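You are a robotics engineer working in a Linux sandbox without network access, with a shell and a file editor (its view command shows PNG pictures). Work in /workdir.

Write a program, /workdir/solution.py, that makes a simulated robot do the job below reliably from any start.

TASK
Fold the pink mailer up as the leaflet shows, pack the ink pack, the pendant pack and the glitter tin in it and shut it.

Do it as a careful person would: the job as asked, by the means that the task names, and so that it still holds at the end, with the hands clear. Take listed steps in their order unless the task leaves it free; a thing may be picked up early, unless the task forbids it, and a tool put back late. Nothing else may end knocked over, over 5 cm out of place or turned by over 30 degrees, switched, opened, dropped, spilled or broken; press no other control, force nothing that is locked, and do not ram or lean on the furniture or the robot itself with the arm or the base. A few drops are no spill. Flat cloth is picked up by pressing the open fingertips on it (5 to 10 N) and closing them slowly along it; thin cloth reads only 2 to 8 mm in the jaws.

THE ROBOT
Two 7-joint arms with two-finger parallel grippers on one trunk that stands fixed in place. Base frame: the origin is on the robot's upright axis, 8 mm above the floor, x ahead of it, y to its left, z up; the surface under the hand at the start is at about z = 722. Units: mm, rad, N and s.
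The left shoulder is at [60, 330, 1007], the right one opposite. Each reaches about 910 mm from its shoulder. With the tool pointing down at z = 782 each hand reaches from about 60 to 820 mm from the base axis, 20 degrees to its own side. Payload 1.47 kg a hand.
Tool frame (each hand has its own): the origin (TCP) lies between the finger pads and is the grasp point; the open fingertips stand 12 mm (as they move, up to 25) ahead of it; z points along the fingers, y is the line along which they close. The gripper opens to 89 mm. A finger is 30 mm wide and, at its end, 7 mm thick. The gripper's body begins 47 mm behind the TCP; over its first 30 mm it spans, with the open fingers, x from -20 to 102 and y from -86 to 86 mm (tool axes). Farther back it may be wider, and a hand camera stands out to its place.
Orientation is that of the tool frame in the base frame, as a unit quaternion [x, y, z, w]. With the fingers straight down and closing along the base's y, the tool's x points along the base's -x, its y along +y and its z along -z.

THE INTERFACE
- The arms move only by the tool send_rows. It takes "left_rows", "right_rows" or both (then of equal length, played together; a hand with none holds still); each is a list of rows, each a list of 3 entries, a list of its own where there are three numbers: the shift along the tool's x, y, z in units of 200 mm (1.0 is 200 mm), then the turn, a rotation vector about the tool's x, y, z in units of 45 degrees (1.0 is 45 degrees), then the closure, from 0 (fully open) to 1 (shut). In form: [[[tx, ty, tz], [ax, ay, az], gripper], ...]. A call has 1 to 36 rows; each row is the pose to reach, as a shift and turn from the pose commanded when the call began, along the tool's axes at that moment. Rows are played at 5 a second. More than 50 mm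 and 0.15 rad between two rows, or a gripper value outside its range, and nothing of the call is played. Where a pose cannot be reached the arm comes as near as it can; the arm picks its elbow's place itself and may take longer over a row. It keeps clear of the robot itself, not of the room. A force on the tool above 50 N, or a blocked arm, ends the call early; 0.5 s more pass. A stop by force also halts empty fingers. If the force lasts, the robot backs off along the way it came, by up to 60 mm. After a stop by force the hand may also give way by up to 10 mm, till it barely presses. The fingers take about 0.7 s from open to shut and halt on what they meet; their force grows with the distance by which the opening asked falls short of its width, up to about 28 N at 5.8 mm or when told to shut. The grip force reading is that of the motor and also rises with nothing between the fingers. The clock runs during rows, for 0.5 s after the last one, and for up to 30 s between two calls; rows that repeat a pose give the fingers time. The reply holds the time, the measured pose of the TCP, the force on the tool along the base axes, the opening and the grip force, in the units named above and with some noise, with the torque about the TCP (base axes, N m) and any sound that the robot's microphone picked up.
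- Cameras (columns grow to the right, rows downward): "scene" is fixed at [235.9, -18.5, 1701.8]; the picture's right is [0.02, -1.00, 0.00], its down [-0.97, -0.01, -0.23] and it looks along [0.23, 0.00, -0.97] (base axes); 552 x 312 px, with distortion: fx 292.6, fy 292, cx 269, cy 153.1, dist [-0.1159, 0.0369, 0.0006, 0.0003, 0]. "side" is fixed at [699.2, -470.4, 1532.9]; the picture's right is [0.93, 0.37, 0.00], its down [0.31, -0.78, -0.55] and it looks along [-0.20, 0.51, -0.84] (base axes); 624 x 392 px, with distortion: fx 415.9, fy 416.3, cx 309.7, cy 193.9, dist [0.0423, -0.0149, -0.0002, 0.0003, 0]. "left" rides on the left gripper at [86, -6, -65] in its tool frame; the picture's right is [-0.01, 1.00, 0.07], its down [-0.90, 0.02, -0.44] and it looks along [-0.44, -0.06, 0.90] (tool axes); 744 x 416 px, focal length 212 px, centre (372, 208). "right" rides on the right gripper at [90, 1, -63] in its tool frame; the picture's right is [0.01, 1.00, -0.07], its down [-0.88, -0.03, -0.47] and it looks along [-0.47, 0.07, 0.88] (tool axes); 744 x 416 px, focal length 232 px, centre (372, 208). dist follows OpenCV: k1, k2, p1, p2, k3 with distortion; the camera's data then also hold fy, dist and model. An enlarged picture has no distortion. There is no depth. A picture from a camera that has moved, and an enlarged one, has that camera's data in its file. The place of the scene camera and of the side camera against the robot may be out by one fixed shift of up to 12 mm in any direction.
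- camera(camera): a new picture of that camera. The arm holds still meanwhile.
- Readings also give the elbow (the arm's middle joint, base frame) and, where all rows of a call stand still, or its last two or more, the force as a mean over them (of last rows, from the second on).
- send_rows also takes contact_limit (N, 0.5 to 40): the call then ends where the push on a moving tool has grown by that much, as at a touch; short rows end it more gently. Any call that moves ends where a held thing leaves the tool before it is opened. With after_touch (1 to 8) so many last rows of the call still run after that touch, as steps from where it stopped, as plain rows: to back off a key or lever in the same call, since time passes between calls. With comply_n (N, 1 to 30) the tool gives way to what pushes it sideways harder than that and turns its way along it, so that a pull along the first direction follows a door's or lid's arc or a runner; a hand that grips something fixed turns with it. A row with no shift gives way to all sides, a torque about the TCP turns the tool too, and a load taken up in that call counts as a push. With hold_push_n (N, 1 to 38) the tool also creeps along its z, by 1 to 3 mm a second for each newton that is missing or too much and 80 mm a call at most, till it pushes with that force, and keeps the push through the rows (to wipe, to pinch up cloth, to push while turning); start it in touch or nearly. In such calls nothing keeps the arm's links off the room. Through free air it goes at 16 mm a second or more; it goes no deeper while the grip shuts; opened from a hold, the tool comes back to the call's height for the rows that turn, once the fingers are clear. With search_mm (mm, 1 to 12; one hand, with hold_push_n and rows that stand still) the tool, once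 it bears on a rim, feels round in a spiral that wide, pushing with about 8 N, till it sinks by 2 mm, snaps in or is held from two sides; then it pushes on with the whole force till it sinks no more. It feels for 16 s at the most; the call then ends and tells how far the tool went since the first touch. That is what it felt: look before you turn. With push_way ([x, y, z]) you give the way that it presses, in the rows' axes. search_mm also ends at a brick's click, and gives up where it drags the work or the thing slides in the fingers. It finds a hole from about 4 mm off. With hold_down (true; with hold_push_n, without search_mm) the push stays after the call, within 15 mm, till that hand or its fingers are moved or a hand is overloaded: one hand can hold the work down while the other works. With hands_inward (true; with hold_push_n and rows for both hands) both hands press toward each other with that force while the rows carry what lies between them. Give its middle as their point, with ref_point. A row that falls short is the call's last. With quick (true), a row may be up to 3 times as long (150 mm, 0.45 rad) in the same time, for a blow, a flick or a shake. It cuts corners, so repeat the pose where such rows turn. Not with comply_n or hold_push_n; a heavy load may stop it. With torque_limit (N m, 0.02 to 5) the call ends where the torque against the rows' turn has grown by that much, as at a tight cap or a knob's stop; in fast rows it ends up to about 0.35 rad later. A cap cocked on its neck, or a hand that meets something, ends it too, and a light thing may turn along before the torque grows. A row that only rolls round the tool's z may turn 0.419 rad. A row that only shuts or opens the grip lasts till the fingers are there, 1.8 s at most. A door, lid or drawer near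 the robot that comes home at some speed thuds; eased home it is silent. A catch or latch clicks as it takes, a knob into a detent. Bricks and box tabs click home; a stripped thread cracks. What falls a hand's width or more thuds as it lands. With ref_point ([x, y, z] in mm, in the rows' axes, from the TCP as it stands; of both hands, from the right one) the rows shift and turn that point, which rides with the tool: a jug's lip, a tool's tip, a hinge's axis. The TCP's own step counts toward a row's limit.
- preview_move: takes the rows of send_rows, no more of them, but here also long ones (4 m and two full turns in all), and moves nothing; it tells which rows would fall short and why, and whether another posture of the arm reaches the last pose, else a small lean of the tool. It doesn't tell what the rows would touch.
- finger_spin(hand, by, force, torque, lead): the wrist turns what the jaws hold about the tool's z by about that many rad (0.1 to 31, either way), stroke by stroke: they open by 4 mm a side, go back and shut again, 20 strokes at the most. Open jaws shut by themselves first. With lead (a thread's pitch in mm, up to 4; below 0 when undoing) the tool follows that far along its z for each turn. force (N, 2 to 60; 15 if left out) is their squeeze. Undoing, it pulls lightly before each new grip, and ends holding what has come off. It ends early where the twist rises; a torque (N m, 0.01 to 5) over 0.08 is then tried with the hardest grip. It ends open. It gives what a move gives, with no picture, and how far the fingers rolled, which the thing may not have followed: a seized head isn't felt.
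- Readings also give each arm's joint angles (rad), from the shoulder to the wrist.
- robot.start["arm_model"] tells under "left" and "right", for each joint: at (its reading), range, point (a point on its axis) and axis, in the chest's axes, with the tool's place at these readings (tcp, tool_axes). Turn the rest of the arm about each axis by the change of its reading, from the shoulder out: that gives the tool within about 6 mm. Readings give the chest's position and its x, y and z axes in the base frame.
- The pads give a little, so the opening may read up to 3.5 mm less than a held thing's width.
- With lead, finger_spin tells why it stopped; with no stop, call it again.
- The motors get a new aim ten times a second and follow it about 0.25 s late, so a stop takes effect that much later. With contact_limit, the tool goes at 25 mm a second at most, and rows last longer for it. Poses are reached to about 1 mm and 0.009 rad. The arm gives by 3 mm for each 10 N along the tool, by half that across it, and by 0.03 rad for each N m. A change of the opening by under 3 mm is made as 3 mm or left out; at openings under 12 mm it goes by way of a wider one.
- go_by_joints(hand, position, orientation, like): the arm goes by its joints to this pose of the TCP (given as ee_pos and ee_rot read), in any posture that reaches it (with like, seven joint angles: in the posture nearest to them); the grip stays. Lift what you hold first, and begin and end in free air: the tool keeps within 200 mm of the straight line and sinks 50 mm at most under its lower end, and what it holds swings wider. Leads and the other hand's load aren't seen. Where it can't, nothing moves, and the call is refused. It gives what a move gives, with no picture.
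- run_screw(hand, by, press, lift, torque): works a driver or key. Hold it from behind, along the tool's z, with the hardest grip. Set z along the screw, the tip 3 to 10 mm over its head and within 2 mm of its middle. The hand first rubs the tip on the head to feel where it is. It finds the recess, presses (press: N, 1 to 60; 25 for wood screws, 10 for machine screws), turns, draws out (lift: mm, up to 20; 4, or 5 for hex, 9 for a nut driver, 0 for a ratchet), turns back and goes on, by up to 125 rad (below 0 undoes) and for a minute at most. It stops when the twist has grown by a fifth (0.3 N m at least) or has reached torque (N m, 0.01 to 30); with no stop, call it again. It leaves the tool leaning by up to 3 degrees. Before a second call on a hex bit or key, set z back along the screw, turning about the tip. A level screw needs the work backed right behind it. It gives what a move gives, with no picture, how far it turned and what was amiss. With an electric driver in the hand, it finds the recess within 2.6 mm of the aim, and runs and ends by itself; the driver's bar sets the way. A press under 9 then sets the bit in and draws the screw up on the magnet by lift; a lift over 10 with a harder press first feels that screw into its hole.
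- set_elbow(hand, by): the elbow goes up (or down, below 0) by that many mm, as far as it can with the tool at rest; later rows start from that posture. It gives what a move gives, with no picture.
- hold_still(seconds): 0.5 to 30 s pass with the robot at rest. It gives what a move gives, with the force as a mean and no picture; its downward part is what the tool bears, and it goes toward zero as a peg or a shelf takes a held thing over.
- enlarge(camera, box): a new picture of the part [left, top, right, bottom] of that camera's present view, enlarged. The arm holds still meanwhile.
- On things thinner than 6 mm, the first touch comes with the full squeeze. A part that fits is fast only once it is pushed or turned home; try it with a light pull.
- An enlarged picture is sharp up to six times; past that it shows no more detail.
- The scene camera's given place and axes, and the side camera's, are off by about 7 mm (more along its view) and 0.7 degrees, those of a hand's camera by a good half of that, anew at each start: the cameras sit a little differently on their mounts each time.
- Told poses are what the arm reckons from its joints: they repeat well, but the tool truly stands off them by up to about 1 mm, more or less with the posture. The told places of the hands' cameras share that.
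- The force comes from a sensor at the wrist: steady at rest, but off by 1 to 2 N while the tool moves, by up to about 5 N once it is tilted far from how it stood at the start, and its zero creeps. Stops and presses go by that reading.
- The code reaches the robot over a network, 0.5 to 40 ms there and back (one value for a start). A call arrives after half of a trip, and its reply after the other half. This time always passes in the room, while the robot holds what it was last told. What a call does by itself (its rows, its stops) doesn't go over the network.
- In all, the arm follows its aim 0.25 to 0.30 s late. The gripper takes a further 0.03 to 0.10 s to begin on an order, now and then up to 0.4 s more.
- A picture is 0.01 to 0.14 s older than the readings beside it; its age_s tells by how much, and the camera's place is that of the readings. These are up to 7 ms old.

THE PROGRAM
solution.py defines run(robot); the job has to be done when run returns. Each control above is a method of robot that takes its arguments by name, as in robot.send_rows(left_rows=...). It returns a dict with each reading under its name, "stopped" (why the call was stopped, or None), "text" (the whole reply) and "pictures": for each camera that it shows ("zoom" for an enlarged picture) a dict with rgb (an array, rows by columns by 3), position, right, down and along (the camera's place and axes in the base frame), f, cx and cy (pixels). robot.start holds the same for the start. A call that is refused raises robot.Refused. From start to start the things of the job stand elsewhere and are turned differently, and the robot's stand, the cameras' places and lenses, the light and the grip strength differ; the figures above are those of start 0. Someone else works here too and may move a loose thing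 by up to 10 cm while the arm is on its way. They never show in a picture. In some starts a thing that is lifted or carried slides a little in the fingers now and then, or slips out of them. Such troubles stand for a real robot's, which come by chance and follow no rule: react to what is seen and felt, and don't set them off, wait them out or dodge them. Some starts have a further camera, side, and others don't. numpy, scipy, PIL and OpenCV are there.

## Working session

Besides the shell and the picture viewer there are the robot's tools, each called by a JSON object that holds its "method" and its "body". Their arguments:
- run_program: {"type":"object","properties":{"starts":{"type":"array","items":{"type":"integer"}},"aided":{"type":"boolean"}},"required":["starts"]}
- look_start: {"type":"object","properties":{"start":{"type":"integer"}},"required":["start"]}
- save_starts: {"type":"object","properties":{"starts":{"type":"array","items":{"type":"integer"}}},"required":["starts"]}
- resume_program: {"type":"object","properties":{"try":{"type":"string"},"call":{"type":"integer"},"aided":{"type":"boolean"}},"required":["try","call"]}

Start 0 reads:
time_s: 0.0
left_ee_pos: [432.9, 163.9, 1025.9]
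left_ee_rot: [0.0, 1.0, 0.0, 0.0]
left_wrist_force: [0.0, 0.0, 0.0]
left_torque: [0.0, 0.0, 0.0]
left_finger_gap: 88.8
left_grip_force: 0.0
left_joint angles: [0.888, -0.262, -0.419, 2.117, -0.11, 1.265, -2.627]
left_elbow: [58.0, 365.8, 1301.9]
right_ee_pos: [419.3, -196.8, 1020.9]
right_ee_rot: [0.0, 1.0, -0.001, -0.001]
right_wrist_force: [0.0, 0.0, 0.0]
right_torque: [0.0, 0.0, 0.0]
right_finger_gap: 88.8
right_grip_force: 0.1
right_joint angles: [1.147, -0.422, -0.67, 2.201, -0.269, 1.292, -2.545]
right_elbow: [56.0, -418.0, 1290.9]
chest position: [0.1, 0.1, 1007.1]
chest axes: [[1.0, 0.0002, 0.0], [-0.0002, 1.0, 0.0], [0.0, 0.0, 1.0]]
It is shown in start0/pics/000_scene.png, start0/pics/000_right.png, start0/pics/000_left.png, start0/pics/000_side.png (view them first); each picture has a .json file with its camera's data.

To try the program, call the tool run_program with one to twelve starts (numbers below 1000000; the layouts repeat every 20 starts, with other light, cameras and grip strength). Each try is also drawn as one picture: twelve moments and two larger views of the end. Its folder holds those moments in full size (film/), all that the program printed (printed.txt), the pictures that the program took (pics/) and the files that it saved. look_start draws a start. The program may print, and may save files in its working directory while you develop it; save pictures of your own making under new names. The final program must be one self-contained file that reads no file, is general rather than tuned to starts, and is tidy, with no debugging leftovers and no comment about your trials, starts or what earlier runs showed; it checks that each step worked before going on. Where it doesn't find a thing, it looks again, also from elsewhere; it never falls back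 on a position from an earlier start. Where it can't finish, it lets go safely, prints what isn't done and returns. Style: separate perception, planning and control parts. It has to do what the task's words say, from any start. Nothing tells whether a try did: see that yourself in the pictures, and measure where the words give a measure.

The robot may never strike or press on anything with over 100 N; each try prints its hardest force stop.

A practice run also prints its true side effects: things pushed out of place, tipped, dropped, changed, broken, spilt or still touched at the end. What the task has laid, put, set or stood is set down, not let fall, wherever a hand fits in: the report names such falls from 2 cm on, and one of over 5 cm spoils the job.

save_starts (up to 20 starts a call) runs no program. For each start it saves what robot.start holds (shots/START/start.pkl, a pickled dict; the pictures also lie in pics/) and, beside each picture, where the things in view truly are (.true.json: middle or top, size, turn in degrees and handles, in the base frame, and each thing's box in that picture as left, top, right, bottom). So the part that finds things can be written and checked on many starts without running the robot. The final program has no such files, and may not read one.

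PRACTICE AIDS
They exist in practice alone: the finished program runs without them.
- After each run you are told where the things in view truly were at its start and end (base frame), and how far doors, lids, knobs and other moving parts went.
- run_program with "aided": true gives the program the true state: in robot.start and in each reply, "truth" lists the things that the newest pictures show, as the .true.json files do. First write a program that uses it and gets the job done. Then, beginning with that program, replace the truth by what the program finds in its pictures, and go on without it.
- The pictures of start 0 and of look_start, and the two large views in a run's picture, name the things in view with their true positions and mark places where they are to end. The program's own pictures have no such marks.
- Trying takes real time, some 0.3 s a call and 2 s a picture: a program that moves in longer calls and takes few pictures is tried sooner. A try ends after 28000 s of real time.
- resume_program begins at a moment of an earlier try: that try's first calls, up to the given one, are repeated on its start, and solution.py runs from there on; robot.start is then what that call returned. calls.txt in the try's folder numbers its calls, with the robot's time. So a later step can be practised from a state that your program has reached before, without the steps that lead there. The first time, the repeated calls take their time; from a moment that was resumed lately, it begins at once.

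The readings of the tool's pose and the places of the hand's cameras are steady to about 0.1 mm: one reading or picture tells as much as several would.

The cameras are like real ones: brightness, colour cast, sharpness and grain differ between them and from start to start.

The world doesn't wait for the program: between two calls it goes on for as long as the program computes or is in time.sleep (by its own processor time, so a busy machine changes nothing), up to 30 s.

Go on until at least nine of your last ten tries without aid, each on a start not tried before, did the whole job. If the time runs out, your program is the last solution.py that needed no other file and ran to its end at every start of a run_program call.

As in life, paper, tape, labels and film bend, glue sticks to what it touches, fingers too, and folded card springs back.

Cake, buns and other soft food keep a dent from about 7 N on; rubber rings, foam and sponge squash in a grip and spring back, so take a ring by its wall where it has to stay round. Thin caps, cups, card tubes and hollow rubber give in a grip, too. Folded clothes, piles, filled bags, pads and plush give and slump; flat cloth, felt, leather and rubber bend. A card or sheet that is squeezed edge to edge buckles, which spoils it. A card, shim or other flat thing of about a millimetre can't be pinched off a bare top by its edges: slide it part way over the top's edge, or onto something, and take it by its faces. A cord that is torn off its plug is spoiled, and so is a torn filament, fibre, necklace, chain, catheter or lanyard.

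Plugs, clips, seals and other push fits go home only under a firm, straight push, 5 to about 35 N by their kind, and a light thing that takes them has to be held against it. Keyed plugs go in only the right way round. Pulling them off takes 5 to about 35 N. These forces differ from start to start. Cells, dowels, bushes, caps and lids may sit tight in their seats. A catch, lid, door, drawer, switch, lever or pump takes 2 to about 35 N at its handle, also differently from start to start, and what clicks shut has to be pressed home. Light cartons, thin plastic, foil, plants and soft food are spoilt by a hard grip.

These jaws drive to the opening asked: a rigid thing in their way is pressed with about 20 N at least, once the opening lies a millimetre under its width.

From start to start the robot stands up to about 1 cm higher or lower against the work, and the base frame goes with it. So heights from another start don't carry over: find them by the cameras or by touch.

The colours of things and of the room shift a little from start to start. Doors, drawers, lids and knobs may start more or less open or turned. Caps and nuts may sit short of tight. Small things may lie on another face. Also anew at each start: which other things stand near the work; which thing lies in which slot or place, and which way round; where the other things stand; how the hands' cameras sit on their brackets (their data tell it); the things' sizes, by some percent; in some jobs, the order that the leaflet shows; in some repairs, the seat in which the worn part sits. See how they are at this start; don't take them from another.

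```bash
cd /workdir; ls -laR . | head -50; for f in start0/pics/*.json; do echo $f; cat $f; echo; done; nproc; free -g; python3 -V
```

```text
.:
total 16
drwxr-xr-x  4 agent agent 4096 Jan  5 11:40 .
drwxr-xr-x 22 root  root  4096 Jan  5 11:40 ..
drwxr-xr-x  2 agent agent 4096 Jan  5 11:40 pics
drwxr-xr-x  3 agent agent 4096 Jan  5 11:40 start0

./pics:
total 8
drwxr-xr-x 2 agent agent 4096 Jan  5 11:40 .
drwxr-xr-x 4 agent agent 4096 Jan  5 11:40 ..

./start0:
total 12
drwxr-xr-x 3 agent agent 4096 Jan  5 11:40 .
drwxr-xr-x 4 agent agent 4096 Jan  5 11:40 ..
drwxr-xr-x 2 agent agent 4096 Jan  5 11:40 pics

./start0/pics:
total 1424
drwxr-xr-x 2 agent agent   4096 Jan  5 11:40 .
drwxr-xr-x 3 agent agent   4096 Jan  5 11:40 ..
-rw-r--r-- 1 agent agent    197 Jan  1  1970 000_left.json
-rw-r--r-- 1 agent agent 421976 Jan  1  1970 000_left.png
-rw-r--r-- 1 agent agent    198 Jan  1  1970 000_right.json
-rw-r--r-- 1 agent agent 391664 Jan  1  1970 000_right.png
-rw-r--r-- 1 agent agent    272 Jan  1  1970 000_scene.json
-rw-r--r-- 1 agent agent 280492 Jan  1  1970 000_scene.png
-rw-r--r-- 1 agent agent    274 Jan  1  1970 000_side.json
-rw-r--r-- 1 agent agent 328543 Jan  1  1970 000_side.png
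start0/pics/000_left.json
{"position": [347.9, 157.9, 1089.5], "right": [0.0059, 0.9978, -0.0657], "down": [0.8979, 0.0237, 0.4396], "along": [0.4401, -0.0616, -0.8958], "f": 212.2, "cx": 372.0, "cy": 208.0, "age_s": 0.114}
start0/pics/000_right.json
{"position": [328.7, -196.1, 1083.5], "right": [-0.0071, 0.9973, 0.0722], "down": [0.8848, -0.0274, 0.4652], "along": [0.4659, 0.0672, -0.8823], "f": 232.4, "cx": 372.0, "cy": 208.0, "age_s": 0.113}
start0/pics/000_scene.json
{"position": [235.9, -18.5, 1701.8], "right": [0.0154, -0.9999, 0.0], "down": [-0.974, -0.015, -0.2261], "along": [0.2261, 0.0035, -0.9741], "f": 292.6, "cx": 269.0, "cy": 153.1, "fy": 292.0, "dist": [-0.1159, 0.0369, 0.0006, 0.0003, 0], "model": "radial", "age_s": 0.107}
start0/pics/000_side.json
{"position": [699.2, -470.4, 1532.9], "right": [0.9287, 0.3708, 0.0], "down": [0.3104, -0.7773, -0.5473], "along": [-0.203, 0.5083, -0.8369], "f": 415.9, "cx": 309.7, "cy": 193.9, "fy": 416.3, "dist": [0.0423, -0.0149, -0.0002, 0.0003, 0], "model": "radial", "age_s": 0.103}
2
               total        used        free      shared  buff/cache   available
Mem:               3           0           3           0           0           3
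Swap:              0           0           0
Python 3.13.15
```

View /workdir/start0/pics/000_scene.png

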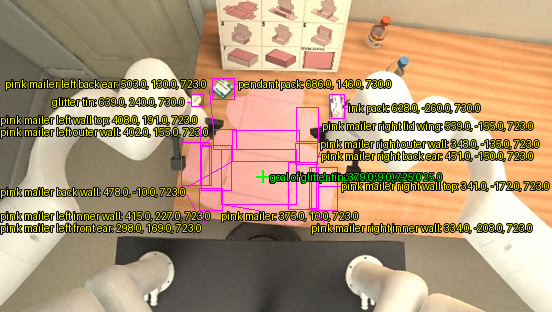

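View /workdir/start0/pics/000_right.png

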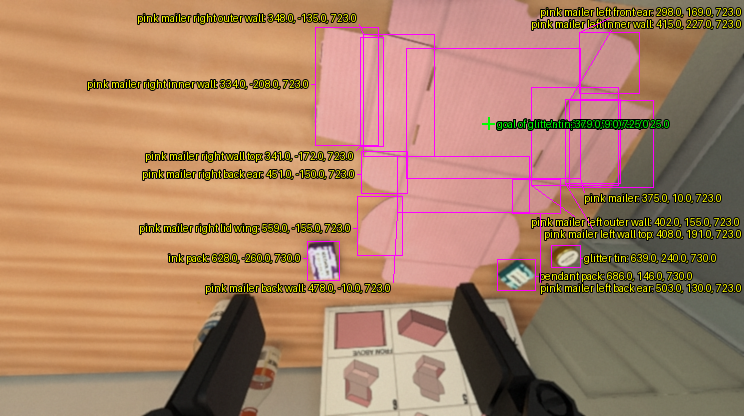

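View /workdir/start0/pics/000_left.png

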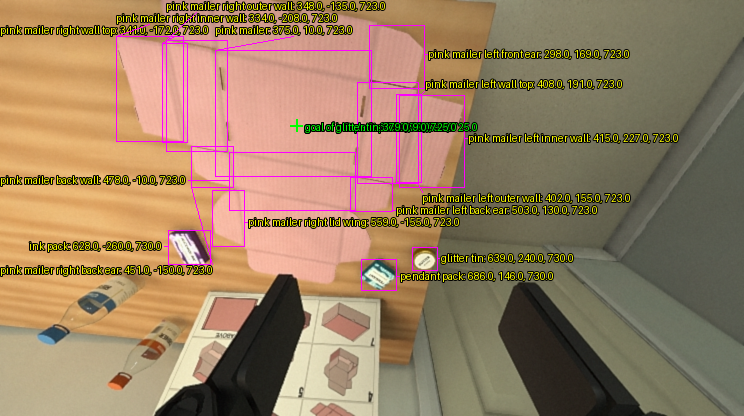

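View /workdir/start0/pics/000_side.png

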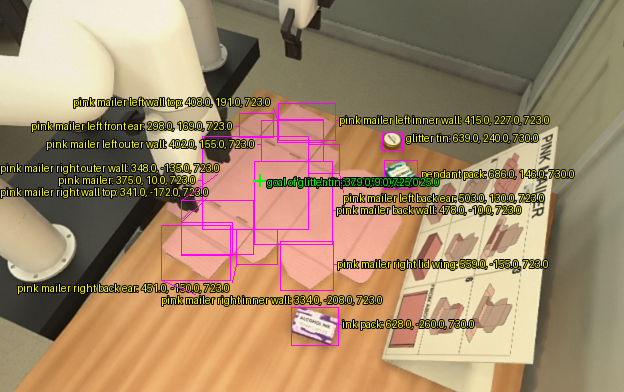

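{"method": "save_starts", "body": {"starts": [0,1,2,3,4,5,6,7,8,9,10,11,12,13,14,15,16,17,18,19]}}

```text
shots/0: start.pkl, pics/000_scene.true.json, pics/000_right.true.json, pics/000_left.true.json, pics/000_side.true.json
shots/1: start.pkl, pics/000_scene.true.json, pics/000_right.true.json, pics/000_left.true.json, pics/000_side.true.json
shots/2: start.pkl, pics/000_scene.true.json, pics/000_right.true.json, pics/000_left.true.json, pics/000_side.true.json
shots/3: start.pkl, pics/000_scene.true.json, pics/000_right.true.json, pics/000_left.true.json, pics/000_side.true.json
shots/4: start.pkl, pics/000_scene.true.json, pics/000_right.true.json, pics/000_left.true.json, pics/000_side.true.json
shots/5: start.pkl, pics/000_scene.true.json, pics/000_right.true.json, pics/000_left.true.json, pics/000_side.true.json
shots/6: start.pkl, pics/000_scene.true.json, pics/000_right.true.json, pics/000_left.true.json, pics/000_side.true.json
shots/7: start.pkl, pics/000_scene.true.json, pics/000_right.true.json, pics/000_left.true.json, pics/000_side.true.json
shots/8: start.pkl, pics/000_scene.true.json, pics/000_right.true.json, pics/000_left.true.json, pics/000_side.true.json
shots/9: start.pkl, pics/000_scene.true.json, pics/000_right.true.json, pics/000_left.true.json, pics/000_side.true.json
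shots/10: start.pkl, pics/000_scene.true.json, pics/000_right.true.json, pics/000_left.true.json, pics/000_side.true.json
shots/11: start.pkl, pics/000_scene.true.json, pics/000_right.true.json, pics/000_left.true.json, pics/000_side.true.json
shots/12: start.pkl, pics/000_scene.true.json, pics/000_right.true.json, pics/000_left.true.json, pics/000_side.true.json
shots/13: start.pkl, pics/000_scene.true.json, pics/000_right.true.json, pics/000_left.true.json, pics/000_side.true.json
shots/14: start.pkl, pics/000_scene.true.json, pics/000_right.true.json, pics/000_left.true.json, pics/000_side.true.json
shots/15: start.pkl, pics/000_scene.true.json, pics/000_right.true.json, pics/000_left.true.json, pics/000_side.true.json
shots/16: start.pkl, pics/000_scene.true.json, pics/000_right.true.json, pics/000_left.true.json, pics/000_side.true.json
shots/17: start.pkl, pics/000_scene.true.json, pics/000_right.true.json, pics/000_left.true.json, pics/000_side.true.json
shots/18: start.pkl, pics/000_scene.true.json, pics/000_right.true.json, pics/000_left.true.json, pics/000_side.true.json
shots/19: start.pkl, pics/000_scene.true.json, pics/000_right.true.json, pics/000_left.true.json, pics/000_side.true.json
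```

```bash
cd /workdir; ls; ls -R shots/0; cat shots/0/pics/*scene*.true.json
```

```text
pics
shots
start0
shots/0:
pics
start.pkl

shots/0/pics:
000_left.json
000_left.png
000_left.true.json
000_right.json
000_right.png
000_right.true.json
000_scene.json
000_scene.png
000_scene.true.json
000_side.json
000_side.png
000_side.true.json
{"time_s": 0.0, "things": [{"name": "pink mailer", "centre": [375.0, 10.0, 723.0], "size": [226.0, 143.0, 3.0], "yaw": -101.0, "tilt": 0, "foot_top_z": [722.0, 725.0], "box": [221, 149, 296, 204]}, {"name": "ink pack", "centre": [628.0, -260.0, 730.0], "size": [79.0, 47.0, 17.0], "yaw": 4.0, "tilt": 0, "foot_top_z": [722.0, 738.0], "box": [329, 94, 344, 118]}, {"name": "pink mailer inside", "top": [379.0, 9.0, 725.0], "size": [182.0, 116.0], "yaw": -101.0}, {"name": "pendant pack", "centre": [686.0, 146.0, 730.0], "size": [54.0, 54.0, 18.0], "yaw": -130.0, "tilt": 0, "foot_top_z": [722.0, 739.0], "box": [212, 78, 234, 99]}, {"name": "glitter tin", "centre": [639.0, 240.0, 730.0], "size": [49.0, 49.0, 16.0], "yaw": 141.0, "tilt": 0, "foot_top_z": [722.0, 738.0], "box": [191, 94, 203, 106]}, {"name": "pink mailer right back ear", "centre": [451.0, -150.0, 723.0], "handles": [[442.0, -175.0, 723.0]], "moves": "turns", "axis": [-0.98, 0.18, 0.0], "pivot": [459.0, -118.0, 723.0], "now": 0.0, "shut_open": [90.0, 0.0], "box": [295, 143, 317, 164]}, {"name": "pink mailer left outer wall", "centre": [402.0, 155.0, 723.0], "moves": "turns", "axis": [0.98, -0.18, 0.0], "pivot": [395.0, 121.0, 723.0], "now": 0.0, "shut_open": [90.0, 0.0], "box": [201, 145, 231, 190]}, {"name": "pink mailer left wall top", "centre": [408.0, 191.0, 723.0], "moves": "turns", "axis": [0.98, -0.18, 0.0], "pivot": [408.0, 188.0, 723.0], "now": 0.0, "shut_open": [90.0, 0.0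], "box": [200, 146, 211, 185]}, {"name": "pink mailer right wall top", "centre": [341.0, -172.0, 723.0], "moves": "turns", "axis": [-0.98, 0.18, 0.0], "pivot": [341.0, -169.0, 723.0], "now": 0.0, "shut_open": [90.0, 0.0], "box": [309, 167, 318, 208]}, {"name": "pink mailer left inner wall", "centre": [415.0, 227.0, 723.0], "handles": [[420.0, 253.0, 723.0]], "moves": "turns", "axis": [0.98, -0.18, 0.0], "pivot": [409.0, 194.0, 723.0], "now": 0.0, "shut_open": [90.0, 0.0], "box": [181, 142, 209, 185]}, {"name": "pink mailer right inner wall", "centre": [334.0, -208.0, 723.0], "handles": [[329.0, -234.0, 723.0]], "moves": "turns", "axis": [-0.98, 0.18, 0.0], "pivot": [340.0, -175.0, 723.0], "now": 0.0, "shut_open": [90.0, 0.0], "box": [311, 167, 337, 210]}, {"name": "pink mailer right outer wall", "centre": [348.0, -135.0, 723.0], "moves": "turns", "axis": [-0.98, 0.18, 0.0], "pivot": [354.0, -102.0, 723.0], "now": 0.0, "shut_open": [90.0, 0.0], "box": [288, 162, 316, 209]}, {"name": "pink mailer left back ear", "centre": [503.0, 130.0, 723.0], "handles": [[504.0, 158.0, 723.0]], "moves": "turns", "axis": [0.98, -0.18, 0.0], "pivot": [499.0, 98.0, 723.0], "now": 0.0, "shut_open": [90.0, 0.0], "box": [213, 129, 236, 149]}, {"name": "pink mailer left front ear", "centre": [298.0, 169.0, 723.0], "handles": [[307.0, 194.0, 723.0]], "moves": "turns", "axis": [0.98, -0.18, 0.0], "pivot": [290.0, 137.0, 723.0], "now": -0.0, "shut_open": [90.0, 0.0], "box": [199, 188, 222, 210]}, {"name": "pink mailer right lid wing", "centre": [559.0, -155.0, 723.0], "handles": [[569.0, -182.0, 723.0]], "moves": "turns", "axis": [-0.98, 0.18, 0.0], "pivot": [560.0, -129.0, 723.0], "now": 0.0, "shut_open": [90.0, 0.0], "box": [296, 107, 318, 141]}, {"name": "pink mailer back wall", "centre": [478.0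, -10.0, 723.0], "moves": "turns", "axis": [-0.18, -0.98, 0.0], "pivot": [445.0, -4.0, 723.0], "now": -0.0, "shut_open": [90.0, 0.0], "box": [232, 130, 299, 161]}]}
```

```bash
cd /workdir; cat > /tmp/t.py <<'E'
import json,glob,pickle
for s in range(20):
    d={}
    for f in glob.glob(f'shots/{s}/pics/*.true.json'):
        for t in json.load(open(f))['things']: d[t['name']]=t
    if s in (0,1):
        for k,t in d.items():
            t=dict(t); t.pop('box',None); print(t)
    print(s,len(d))
    for k,t in d.items():
        if 'moves' not in t and 'inside' not in k: print('   ',k,t.get('centre'),t.get('size'),t.get('yaw'),t.get('tilt'),t.get('foot_top_z'))
st=pickle.load(open('shots/0/start.pkl','rb'))
for k,v in st.items():
    if k!='pictures': print(k,v)
for k,v in st['pictures'].items(): print(k,{a:b for a,b in v.items() if a!='rgb'})
E
python3 /tmp/t.py; pip list 2>/dev/null
```

```text
{'name': 'pink mailer', 'centre': [375.0, 10.0, 723.0], 'size': [226.0, 143.0, 3.0], 'yaw': -101.0, 'tilt': 0, 'foot_top_z': [722.0, 725.0]}
{'name': 'ink pack', 'centre': [628.0, -260.0, 730.0], 'size': [79.0, 47.0, 17.0], 'yaw': 4.0, 'tilt': 0, 'foot_top_z': [722.0, 738.0]}
{'name': 'pink mailer inside', 'top': [379.0, 9.0, 725.0], 'size': [182.0, 116.0], 'yaw': -101.0}
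{'name': 'pendant pack', 'centre': [686.0, 146.0, 730.0], 'size': [54.0, 54.0, 18.0], 'yaw': -130.0, 'tilt': 0, 'foot_top_z': [722.0, 739.0]}
{'name': 'glitter tin', 'centre': [639.0, 240.0, 730.0], 'size': [49.0, 49.0, 16.0], 'yaw': 141.0, 'tilt': 0, 'foot_top_z': [722.0, 738.0]}
{'name': 'pink mailer right back ear', 'centre': [451.0, -150.0, 723.0], 'handles': [[442.0, -175.0, 723.0]], 'moves': 'turns', 'axis': [-0.98, 0.18, 0.0], 'pivot': [459.0, -118.0, 723.0], 'now': 0.0, 'shut_open': [90.0, 0.0]}
{'name': 'pink mailer left outer wall', 'centre': [402.0, 155.0, 723.0], 'moves': 'turns', 'axis': [0.98, -0.18, 0.0], 'pivot': [395.0, 121.0, 723.0], 'now': 0.0, 'shut_open': [90.0, 0.0]}
{'name': 'pink mailer left wall top', 'centre': [408.0, 191.0, 723.0], 'moves': 'turns', 'axis': [0.98, -0.18, 0.0], 'pivot': [408.0, 188.0, 723.0], 'now': 0.0, 'shut_open': [90.0, 0.0]}
{'name': 'pink mailer right wall top', 'centre': [341.0, -172.0, 723.0], 'moves': 'turns', 'axis': [-0.98, 0.18, 0.0], 'pivot': [341.0, -169.0, 723.0], 'now': 0.0, 'shut_open': [90.0, 0.0]}
{'name': 'pink mailer left inner wall', 'centre': [415.0, 227.0, 723.0], 'handles': [[420.0, 253.0, 723.0]], 'moves': 'turns', 'axis': [0.98, -0.18, 0.0], 'pivot': [409.0, 194.0, 723.0], 'now': 0.0, 'shut_open': [90.0, 0.0]}
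{'name': 'pink mailer right inner wall', 'centre': [334.0, -208.0, 723.0], 'handles': [[329.0, -234.0, 723.0]], 'moves': 'turns', 'axis': [-0.98, 0.18, 0.0], 'pivot': [340.0, -175.0, 723.0], 'now': 0.0, 'shut_open': [90.0, 0.0]}
{'name': 'pink mailer right outer wall', 'centre': [348.0, -135.0, 723.0], 'moves': 'turns', 'axis': [-0.98, 0.18, 0.0], 'pivot': [354.0, -102.0, 723.0], 'now': 0.0, 'shut_open': [90.0, 0.0]}
{'name': 'pink mailer left back ear', 'centre': [503.0, 130.0, 723.0], 'handles': [[504.0, 158.0, 723.0]], 'moves': 'turns', 'axis': [0.98, -0.18, 0.0], 'pivot': [499.0, 98.0, 723.0], 'now': 0.0, 'shut_open': [90.0, 0.0]}
{'name': 'pink mailer left front ear', 'centre': [298.0, 169.0, 723.0], 'handles': [[307.0, 194.0, 723.0]], 'moves': 'turns', 'axis': [0.98, -0.18, 0.0], 'pivot': [290.0, 137.0, 723.0], 'now': -0.0, 'shut_open': [90.0, 0.0]}
{'name': 'pink mailer right lid wing', 'centre': [559.0, -155.0, 723.0], 'handles': [[569.0, -182.0, 723.0]], 'moves': 'turns', 'axis': [-0.98, 0.18, 0.0], 'pivot': [560.0, -129.0, 723.0], 'now': 0.0, 'shut_open': [90.0, 0.0]}
{'name': 'pink mailer back wall', 'centre': [478.0, -10.0, 723.0], 'moves': 'turns', 'axis': [-0.18, -0.98, 0.0], 'pivot': [445.0, -4.0, 723.0], 'now': -0.0, 'shut_open': [90.0, 0.0]}
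0 16
    pink mailer [375.0, 10.0, 723.0] [226.0, 143.0, 3.0] -101.0 0 [722.0, 725.0]
    ink pack [628.0, -260.0, 730.0] [79.0, 47.0, 17.0] 4.0 0 [722.0, 738.0]
    pendant pack [686.0, 146.0, 730.0] [54.0, 54.0, 18.0] -130.0 0 [722.0, 739.0]
    glitter tin [639.0, 240.0, 730.0] [49.0, 49.0, 16.0] 141.0 0 [722.0, 738.0]
{'name': 'pink mailer', 'centre': [401.0, -6.0, 729.0], 'size': [226.0, 143.0, 3.0], 'yaw': -96.0, 'tilt': 0, 'foot_top_z': [728.0, 731.0]}
{'name': 'ink pack', 'centre': [584.0, -274.0, 737.0], 'size': [79.0, 48.0, 17.0], 'yaw': 99.0, 'tilt': 0, 'foot_top_z': [728.0, 745.0]}
{'name': 'pink mailer inside', 'top': [405.0, -6.0, 731.0], 'size': [182.0, 116.0], 'yaw': -96.0}
{'name': 'pendant pack', 'centre': [732.0, 191.0, 736.0], 'size': [55.0, 55.0, 16.0], 'yaw': 12.0, 'tilt': 0, 'foot_top_z': [728.0, 744.0]}
{'name': 'glitter tin', 'centre': [573.0, 238.0, 736.0], 'size': [46.0, 46.0, 16.0], 'yaw': -98.0, 'tilt': 0, 'foot_top_z': [728.0, 744.0]}
{'name': 'pink mailer right back ear', 'centre': [489.0, -159.0, 729.0], 'handles': [[482.0, -185.0, 729.0]], 'moves': 'turns', 'axis': [-0.99, 0.11, 0.0], 'pivot': [495.0, -127.0, 729.0], 'now': 0.0, 'shut_open': [90.0, 0.0]}
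{'name': 'pink mailer right outer wall', 'centre': [385.0, -153.0, 729.0], 'moves': 'turns', 'axis': [-0.99, 0.11, 0.0], 'pivot': [389.0, -119.0, 729.0], 'now': 0.0, 'shut_open': [90.0, 0.0]}
{'name': 'pink mailer right wall top', 'centre': [381.0, -190.0, 729.0], 'moves': 'turns', 'axis': [-0.99, 0.11, 0.0], 'pivot': [381.0, -186.0, 729.0], 'now': 0.0, 'shut_open': [90.0, 0.0]}
{'name': 'pink mailer right inner wall', 'centre': [377.0, -226.0, 729.0], 'handles': [[374.0, -252.0, 729.0]], 'moves': 'turns', 'axis': [-0.99, 0.11, 0.0], 'pivot': [381.0, -193.0, 729.0], 'now': 0.0, 'shut_open': [90.0, 0.0]}
{'name': 'pink mailer left wall top', 'centre': [420.0, 178.0, 729.0], 'moves': 'turns', 'axis': [0.99, -0.11, 0.0], 'pivot': [420.0, 174.0, 729.0], 'now': 0.0, 'shut_open': [90.0, 0.0]}
{'name': 'pink mailer left outer wall', 'centre': [417.0, 141.0, 729.0], 'moves': 'turns', 'axis': [0.99, -0.11, 0.0], 'pivot': [413.0, 107.0, 729.0], 'now': 0.0, 'shut_open': [90.0, 0.0]}
{'name': 'pink mailer left inner wall', 'centre': [424.0, 214.0, 729.0], 'handles': [[427.0, 240.0, 729.0]], 'moves': 'turns', 'axis': [0.99, -0.11, 0.0], 'pivot': [421.0, 181.0, 729.0], 'now': 0.0, 'shut_open': [90.0, 0.0]}
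{'name': 'pink mailer left back ear', 'centre': [520.0, 124.0, 729.0], 'handles': [[519.0, 152.0, 729.0]], 'moves': 'turns', 'axis': [0.99, -0.11, 0.0], 'pivot': [518.0, 92.0, 729.0], 'now': 0.0, 'shut_open': [90.0, 0.0]}
{'name': 'pink mailer back wall', 'centre': [506.0, -17.0, 729.0], 'moves': 'turns', 'axis': [-0.11, -0.99, 0.0], 'pivot': [472.0, -14.0, 729.0], 'now': -0.0, 'shut_open': [90.0, 0.0]}
{'name': 'pink mailer right front ear', 'centre': [282.0, -136.0, 729.0], 'handles': [[283.0, -164.0, 729.0]], 'moves': 'turns', 'axis': [-0.99, 0.11, 0.0], 'pivot': [283.0, -104.0, 729.0], 'now': -0.0, 'shut_open': [90.0, 0.0]}
{'name': 'pink mailer right lid wing', 'centre': [597.0, -156.0, 729.0], 'handles': [[610.0, -182.0, 729.0]], 'moves': 'turns', 'axis': [-0.99, 0.11, 0.0], 'pivot': [597.0, -130.0, 729.0], 'now': 0.0, 'shut_open': [90.0, 0.0]}
1 16
    pink mailer [401.0, -6.0, 729.0] [226.0, 143.0, 3.0] -96.0 0 [728.0, 731.0]
    ink pack [584.0, -274.0, 737.0] [79.0, 48.0, 17.0] 99.0 0 [728.0, 745.0]
    pendant pack [732.0, 191.0, 736.0] [55.0, 55.0, 16.0] 12.0 0 [728.0, 744.0]
    glitter tin [573.0, 238.0, 736.0] [46.0, 46.0, 16.0] -98.0 0 [728.0, 744.0]
2 16
    pink mailer [429.0, -29.0, 737.0] [226.0, 143.0, 3.0] -86.0 0 [736.0, 739.0]
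    ink pack [585.0, -261.0, 744.0] [79.0, 47.0, 17.0] 98.0 0 [736.0, 753.0]
    pendant pack [714.0, 229.0, 745.0] [54.0, 54.0, 18.0] 152.0 0 [736.0, 753.0]
    glitter tin [590.0, 226.0, 744.0] [46.0, 46.0, 17.0] -133.0 0 [736.0, 753.0]
3 16
    pink mailer [425.0, 29.0, 731.0] [226.0, 143.0, 3.0] -85.0 0 [730.0, 733.0]
    ink pack [694.0, -254.0, 738.0] [77.0, 46.0, 17.0] 84.0 0 [730.0, 747.0]
    pendant pack [714.0, 266.0, 738.0] [50.0, 50.0, 16.0] 150.0 0 [730.0, 746.0]
    glitter tin [537.0, 246.0, 738.0] [46.0, 46.0, 17.0] -78.0 0 [730.0, 746.0]
4 16
    pink mailer [388.0, 39.0, 727.0] [226.0, 143.0, 3.0] -99.0 0 [726.0, 729.0]
    ink pack [688.0, -196.0, 735.0] [78.0, 47.0, 18.0] -159.0 0 [726.0, 744.0]
    pendant pack [757.0, 174.0, 734.0] [51.0, 51.0, 16.0] -101.0 0 [726.0, 742.0]
    glitter tin [656.0, 224.0, 734.0] [47.0, 47.0, 16.0] -130.0 0 [726.0, 742.0]
5 16
    pink mailer [405.0, -71.0, 737.0] [226.0, 143.0, 3.0] -91.0 0 [735.0, 738.0]
    ink pack [552.0, -334.0, 744.0] [80.0, 48.0, 18.0] -53.0 0 [735.0, 753.0]
    pendant pack [633.0, 235.0, 744.0] [54.0, 54.0, 17.0] 128.0 0 [735.0, 753.0]
    glitter tin [505.0, 194.0, 744.0] [47.0, 47.0, 16.0] -177.0 0 [735.0, 752.0]
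6 16
    pink mailer [397.0, 66.0, 737.0] [226.0, 143.0, 3.0] -90.0 0 [736.0, 739.0]
    ink pack [738.0, -178.0, 745.0] [79.0, 47.0, 18.0] 104.0 0 [736.0, 754.0]
    pendant pack [557.0, 277.0, 745.0] [49.0, 49.0, 17.0] 175.0 0 [736.0, 753.0]
    glitter tin [688.0, 272.0, 744.0] [49.0, 49.0, 16.0] -73.0 0 [736.0, 753.0]
7 16
    pink mailer [442.0, -100.0, 736.0] [226.0, 143.0, 3.0] -92.0 0 [734.0, 737.0]
    ink pack [680.0, -333.0, 743.0] [80.0, 48.0, 18.0] 154.0 0 [734.0, 752.0]
    pendant pack [616.0, 115.0, 743.0] [48.0, 48.0, 17.0] -86.0 0 [734.0, 751.0]
    glitter tin [725.0, 161.0, 743.0] [48.0, 48.0, 17.0] 100.0 0 [734.0, 751.0]
8 16
    pink mailer [439.0, -40.0, 724.0] [226.0, 143.0, 3.0] -75.0 0 [722.0, 725.0]
    ink pack [661.0, -257.0, 731.0] [74.0, 45.0, 17.0] -140.0 0 [722.0, 739.0]
    pendant pack [613.0, 269.0, 731.0] [54.0, 54.0, 18.0] -39.0 0 [722.0, 740.0]
    glitter tin [520.0, 209.0, 730.0] [49.0, 49.0, 16.0] -141.0 0 [722.0, 739.0]
9 16
    pink mailer [450.0, 20.0, 732.0] [226.0, 143.0, 3.0] -99.0 0 [731.0, 734.0]
    ink pack [539.0, -237.0, 739.0] [78.0, 47.0, 17.0] -137.0 0 [731.0, 748.0]
    pendant pack [704.0, 254.0, 740.0] [51.0, 51.0, 18.0] -129.0 0 [731.0, 749.0]
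    glitter tin [634.0, 284.0, 739.0] [48.0, 48.0, 16.0] 88.0 0 [731.0, 747.0]
10 16
    pink mailer [432.0, 64.0, 738.0] [226.0, 143.0, 3.0] -104.0 0 [737.0, 740.0]
    ink pack [494.0, -280.0, 745.0] [78.0, 47.0, 17.0] 108.0 0 [737.0, 754.0]
    pendant pack [617.0, 237.0, 745.0] [54.0, 54.0, 17.0] 105.0 0 [737.0, 753.0]
    glitter tin [691.0, 230.0, 745.0] [46.0, 46.0, 17.0] 14.0 0 [737.0, 754.0]
11 16
    pink mailer [370.0, 21.0, 723.0] [226.0, 143.0, 3.0] -93.0 0 [721.0, 724.0]
    ink pack [719.0, -190.0, 730.0] [76.0, 46.0, 17.0] 85.0 0 [721.0, 739.0]
    pendant pack [710.0, 154.0, 729.0] [49.0, 49.0, 16.0] 166.0 0 [721.0, 737.0]
    glitter tin [582.0, 200.0, 730.0] [49.0, 49.0, 17.0] -140.0 0 [721.0, 738.0]
12 16
    pink mailer [407.0, 116.0, 737.0] [226.0, 143.0, 3.0] -109.0 0 [735.0, 738.0]
    ink pack [611.0, -226.0, 744.0] [77.0, 46.0, 17.0] 167.0 0 [735.0, 752.0]
    pendant pack [766.0, 129.0, 744.0] [50.0, 50.0, 17.0] -89.0 0 [735.0, 752.0]
    glitter tin [607.0, 272.0, 743.0] [47.0, 47.0, 16.0] -94.0 0 [735.0, 751.0]
13 16
    pink mailer [475.0, -31.0, 737.0] [226.0, 143.0, 3.0] -79.0 0 [735.0, 738.0]
    ink pack [670.0, -209.0, 744.0] [78.0, 47.0, 17.0] -164.0 0 [735.0, 752.0]
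    pendant pack [688.0, 220.0, 744.0] [52.0, 52.0, 18.0] -32.0 0 [735.0, 753.0]
    glitter tin [581.0, 197.0, 743.0] [48.0, 48.0, 16.0] -97.0 0 [735.0, 751.0]
14 16
    pink mailer [390.0, 30.0, 728.0] [226.0, 143.0, 3.0] -95.0 0 [726.0, 729.0]
    ink pack [608.0, -218.0, 735.0] [77.0, 46.0, 18.0] -51.0 0 [726.0, 744.0]
    pendant pack [758.0, 180.0, 734.0] [48.0, 48.0, 16.0] 107.0 0 [726.0, 742.0]
    glitter tin [527.0, 275.0, 735.0] [46.0, 46.0, 17.0] -102.0 0 [726.0, 743.0]
15 16
    pink mailer [459.0, -84.0, 725.0] [226.0, 143.0, 3.0] -69.0 0 [723.0, 726.0]
    ink pack [740.0, -228.0, 732.0] [79.0, 47.0, 17.0] 148.0 0 [723.0, 740.0]
    pendant pack [733.0, 229.0, 732.0] [51.0, 51.0, 18.0] 35.0 0 [723.0, 741.0]
    glitter tin [501.0, 207.0, 731.0] [46.0, 46.0, 16.0] 138.0 0 [723.0, 739.0]
16 16
    pink mailer [356.0, -7.0, 725.0] [226.0, 143.0, 3.0] -91.0 0 [723.0, 726.0]
    ink pack [666.0, -235.0, 732.0] [79.0, 47.0, 18.0] -160.0 0 [723.0, 741.0]
    pendant pack [704.0, 206.0, 732.0] [48.0, 48.0, 18.0] 21.0 0 [723.0, 741.0]
    glitter tin [727.0, 114.0, 731.0] [47.0, 47.0, 16.0] 80.0 0 [723.0, 739.0]
17 16
    pink mailer [429.0, -114.0, 733.0] [226.0, 143.0, 3.0] -78.0 0 [731.0, 734.0]
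    ink pack [609.0, -369.0, 740.0] [76.0, 46.0, 18.0] -159.0 0 [731.0, 749.0]
    pendant pack [710.0, 153.0, 739.0] [54.0, 54.0, 16.0] 107.0 0 [731.0, 747.0]
    glitter tin [482.0, 176.0, 740.0] [46.0, 46.0, 16.0] 16.0 0 [731.0, 748.0]
18 16
    pink mailer [420.0, 79.0, 729.0] [226.0, 143.0, 3.0] -124.0 0 [727.0, 730.0]
    ink pack [449.0, -224.0, 736.0] [75.0, 45.0, 17.0] 21.0 0 [727.0, 745.0]
    pendant pack [739.0, 175.0, 735.0] [53.0, 53.0, 16.0] -66.0 0 [727.0, 743.0]
    glitter tin [655.0, 209.0, 736.0] [46.0, 46.0, 17.0] 89.0 0 [727.0, 744.0]
19 16
    pink mailer [446.0, -35.0, 736.0] [226.0, 143.0, 3.0] -88.0 0 [735.0, 738.0]
    ink pack [499.0, -387.0, 743.0] [74.0, 45.0, 17.0] 1.0 0 [735.0, 752.0]
    pendant pack [751.0, 112.0, 743.0] [53.0, 53.0, 16.0] 158.0 0 [735.0, 751.0]
    glitter tin [629.0, 166.0, 743.0] [47.0, 47.0, 16.0] -111.0 0 [735.0, 751.0]
stopped None
text time_s: 0.0
left_ee_pos: [432.9, 163.9, 1025.9]
left_ee_rot: [0.0, 1.0, 0.0, 0.0]
left_wrist_force: [0.0, 0.0, 0.0]
left_torque: [0.0, 0.0, 0.0]
left_finger_gap: 88.8
left_grip_force: 0.0
left_joint angles: [0.888, -0.262, -0.419, 2.117, -0.11, 1.265, -2.627]
left_elbow: [58.0, 365.8, 1301.9]
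right_ee_pos: [419.3, -196.8, 1020.9]
right_ee_rot: [0.0, 1.0, -0.001, -0.001]
right_wrist_force: [0.0, 0.0, 0.0]
right_torque: [0.0, 0.0, 0.0]
right_finger_gap: 88.8
right_grip_force: 0.1
right_joint angles: [1.147, -0.422, -0.67, 2.201, -0.269, 1.292, -2.545]
right_elbow: [56.0, -418.0, 1290.9]
chest position: [0.1, 0.1, 1007.1]
chest axes: [[1.0, 0.0002, 0.0], [-0.0002, 1.0, 0.0], [0.0, 0.0, 1.0]]
time_s 0.0
left_ee_pos [432.9, 163.9, 1025.9]
left_ee_rot [0.0, 1.0, 0.0, 0.0]
left_wrist_force [0.0, 0.0, 0.0]
left_torque [0.0, 0.0, 0.0]
left_finger_gap 88.8
left_grip_force 0.0
left_joint angles [0.888, -0.262, -0.419, 2.117, -0.11, 1.265, -2.627]
left_elbow [58.0, 365.8, 1301.9]
right_ee_pos [419.3, -196.8, 1020.9]
right_ee_rot [0.0, 1.0, -0.001, -0.001]
right_wrist_force [0.0, 0.0, 0.0]
right_torque [0.0, 0.0, 0.0]
right_finger_gap 88.8
right_grip_force 0.1
right_joint angles [1.147, -0.422, -0.67, 2.201, -0.269, 1.292, -2.545]
right_elbow [56.0, -418.0, 1290.9]
chest position [0.1, 0.1, 1007.1]
chest axes [[1.0, 0.0002, 0.0], [-0.0002, 1.0, 0.0], [0.0, 0.0, 1.0]]
arm_model {'left': {'at': [0.88767, -0.2611, -0.41853, 2.11778, -0.11013, 1.26501, -2.62637], 'range': [[-3.05433, 3.05433], [-2.02458, 2.05949], [-3.05433, 3.05433], [-0.05236, 3.15905], [-3.05433, 3.05433], [-1.65806, 3.10669], [-3.05433, 3.05433]], 'point': [[60.0, 330.0, 0.0], [60.0, 330.0, 0.0], [12.3, 388.7, 283.1], [58.1, 366.2, 295.5], [366.7, 201.3, 265.8], [366.7, 201.3, 265.8], [432.8, 163.8, 168.8]], 'axis': [[0.0, 0.0, -1.0], [0.7756, 0.6312, 0.0], [0.1629, -0.2002, -0.9661], [0.4609, 0.8812, -0.1049], [-0.8299, 0.4698, 0.301], [0.4926, 0.8702, -0.0002], [0.0, 0.0002, 1.0]], 'slides': [False, False, False, False, False, False, False], 'tcp': [432.8, 163.8, 19.0], 'tool_axes': [[-1.0, -0.0001, 0.0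], [-0.0001, 1.0, -0.0002], [0.0, -0.0002, -1.0]]}, 'right': {'at': [1.14598, -0.42167, -0.67056, 2.20016, -0.26808, 1.29102, -2.54486], 'range': [[-3.05433, 3.05433], [-2.02458, 2.05949], [-3.05433, 3.05433], [-0.05236, 3.15905], [-3.05433, 3.05433], [-1.65806, 3.10669], [-3.05433, 3.05433]], 'point': [[60.0, -330.0, 0.0], [60.0, -330.0, 0.0], [10.6, -439.2, 267.3], [55.8, -418.5, 284.2], [356.8, -239.2, 260.8], [356.8, -239.2, 260.8], [419.6, -196.7, 163.7]], 'axis': [[0.0, 0.0, 1.0], [-0.9111, 0.4122, 0.0], [-0.1687, -0.3729, 0.9124], [-0.4802, 0.8395, 0.2543], [0.7952, 0.539, -0.2778], [-0.5611, 0.8278, -0.0001], [-0.0013, -0.001, -1.0]], 'slides': [False, False, False, False, False, False, False], 'tcp': [419.4, -196.8, 13.9], 'tool_axes': [[-1.0, 0.001, 0.0013], [0.001, 1.0, -0.001], [-0.0013, -0.001, -1.0]]}}
scene {'position': array([ 235.9,  -18.5, 1701.8]), 'right': array([ 0.0154, -0.9999,  0.    ]), 'down': array([-0.974 , -0.015 , -0.2261]), 'along': array([ 0.2261,  0.0035, -0.9741]), 'f': 292.6, 'cx': 269.0, 'cy': 153.1, 'fy': 292.0, 'dist': array([-0.1159,  0.0369,  0.0006,  0.0003,  0.    ]), 'model': 'radial', 'age_s': 0.107}
right {'position': array([ 328.7, -196.1, 1083.5]), 'right': array([-0.0071,  0.9973,  0.0722]), 'down': array([ 0.8848, -0.0274,  0.4652]), 'along': array([ 0.4659,  0.0672, -0.8823]), 'f': 232.4, 'cx': 372.0, 'cy': 208.0, 'age_s': 0.113}
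left {'position': array([ 347.9,  157.9, 1089.5]), 'right': array([ 0.0059,  0.9978, -0.0657]), 'down': array([0.8979, 0.0237, 0.4396]), 'along': array([ 0.4401, -0.0616, -0.8958]), 'f': 212.2, 'cx': 372.0, 'cy': 208.0, 'age_s': 0.114}
side {'position': array([ 699.2, -470.4, 1532.9]), 'right': array([0.9287, 0.3708, 0.    ]), 'down': array([ 0.3104, -0.7773, -0.5473]), 'along': array([-0.203 ,  0.5083, -0.8369]), 'f': 415.9, 'cx': 309.7, 'cy': 193.9, 'fy': 416.3, 'dist': array([ 0.0423, -0.0149, -0.0002,  0.0003,  0.    ]), 'model': 'radial', 'age_s': 0.103}
```

```bash
cd /workdir; mkdir -p v; cat > /tmp/m.py <<'E'
import cv2,numpy as np
for k in range(2):
    ims=[cv2.imread(f'shots/{s}/pics/000_scene.png')[:260,60:492] for s in range(k*10,k*10+10)]
    ims+= [ims[0]*0]*2
    cv2.imwrite(f'v/scene{k}.png',np.vstack([np.hstack(ims[i*4:i*4+4]) for i in range(3)]))
E
python3 /tmp/m.py
```

```text
(no output)
```

View /workdir/v/scene0.png

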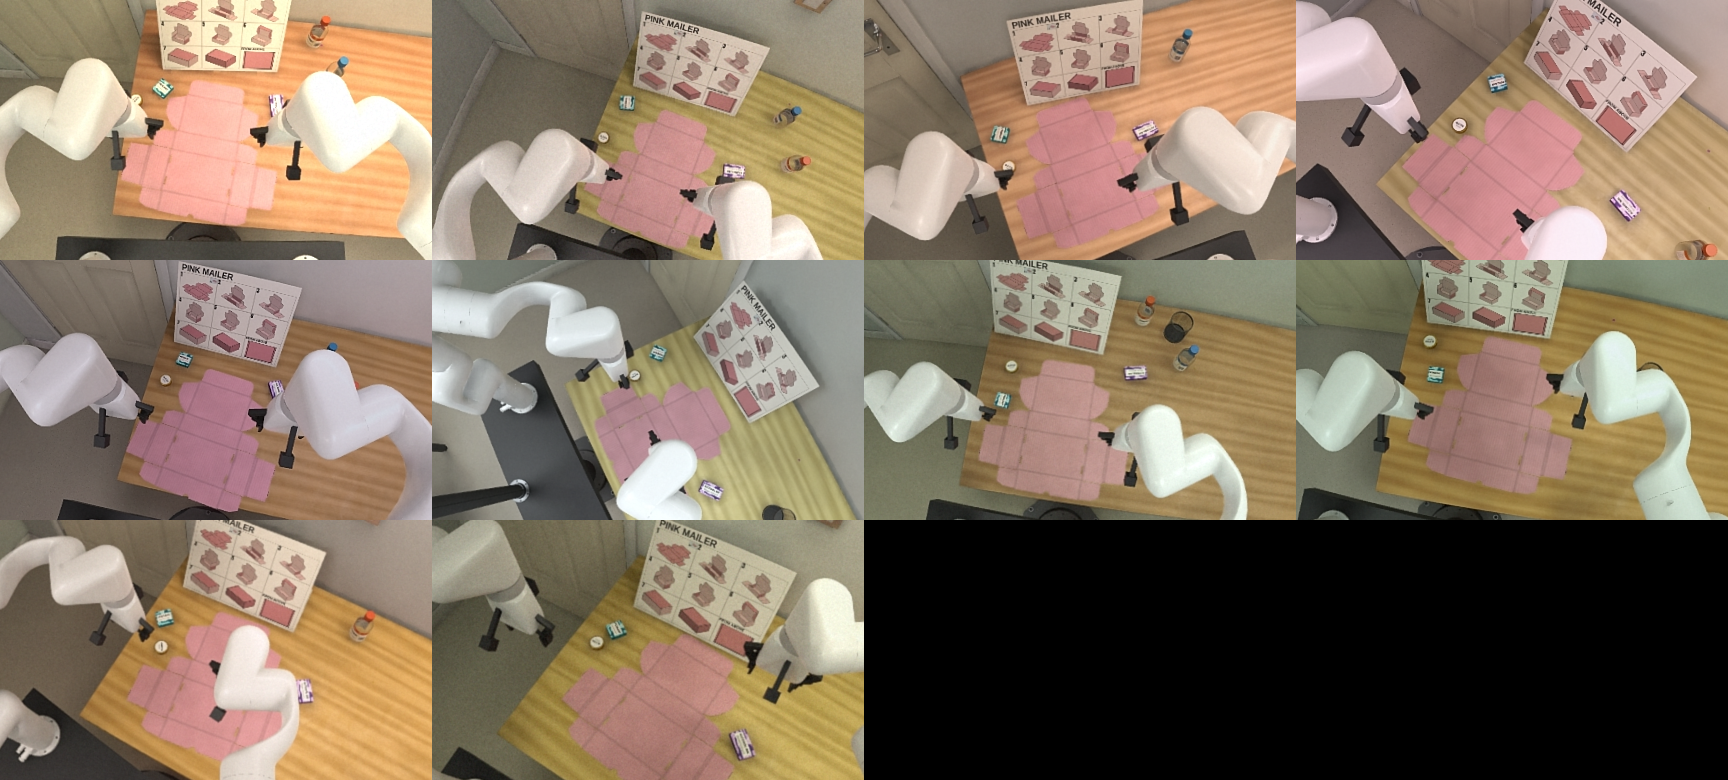

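View /workdir/v/scene1.png

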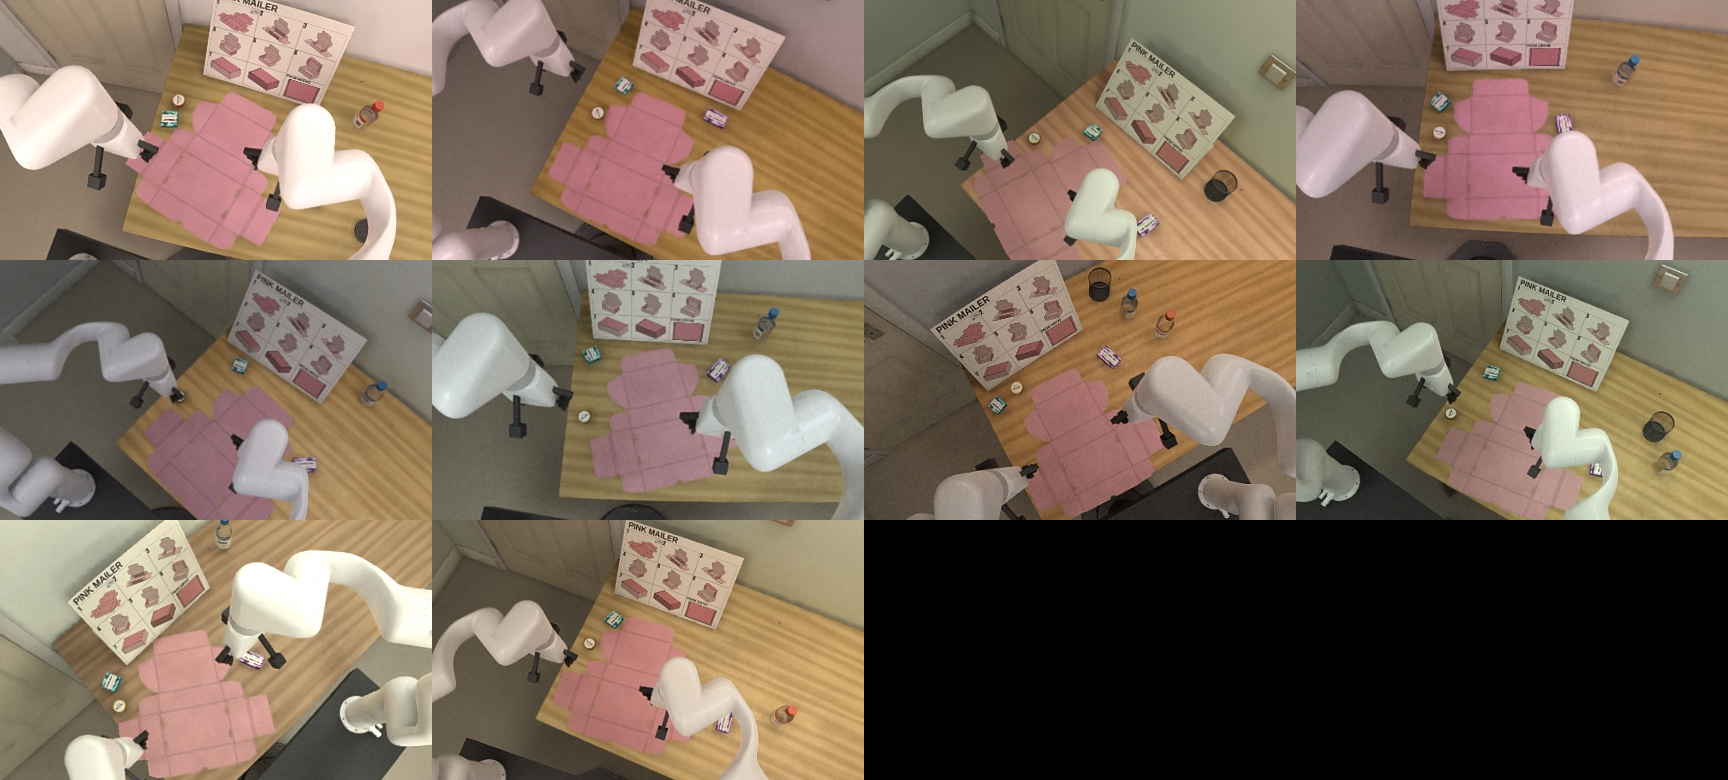

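```bash
cd /workdir; cat > solution.py <<'E'
import numpy as np, pickle, json
def run(robot):
    print(robot.start.keys())
    print([a for a in dir(robot) if not a.startswith('_')])
    r=robot.enlarge(camera='scene',box=[260,5,410,120]); print(r['text'], r['pictures']['zoom']['rgb'].shape)
    for j in range(3):
        for i in range(3):
            cx=285+i*38-j*3; cy=45+j*18+i*12
            r=robot.enlarge(camera='scene',box=[cx-28,cy-18,cx+28,cy+18])
    r=robot.go_by_joints(hand='left',position=[400,350,1050],orientation=[0,1,0,0]); print(r['text'])
    r=robot.go_by_joints(hand='right',position=[380,-10,1000],orientation=[0,1,0,0]); print(r['text'])
    r=robot.camera(camera='right'); print(r['text']); print(r.get('truth'))
    r=robot.enlarge(camera='right',box=[150,0,600,300])
    r=robot.go_by_joints(hand='right',position=[700,-10,1080],orientation=[0,1,0,0]); print(r['text'])
    r=robot.camera(camera='right'); print(r['text']); print(r.get('truth'))
    r=robot.enlarge(camera='right',box=[200,130,540,400])
    r=robot.send_rows(right_rows=[[[0.1,0,0],[0,0,0],0]]); print(r['text'], r['pictures'].keys()); print(r.get('truth'))
E
```

```text
(no output)
```

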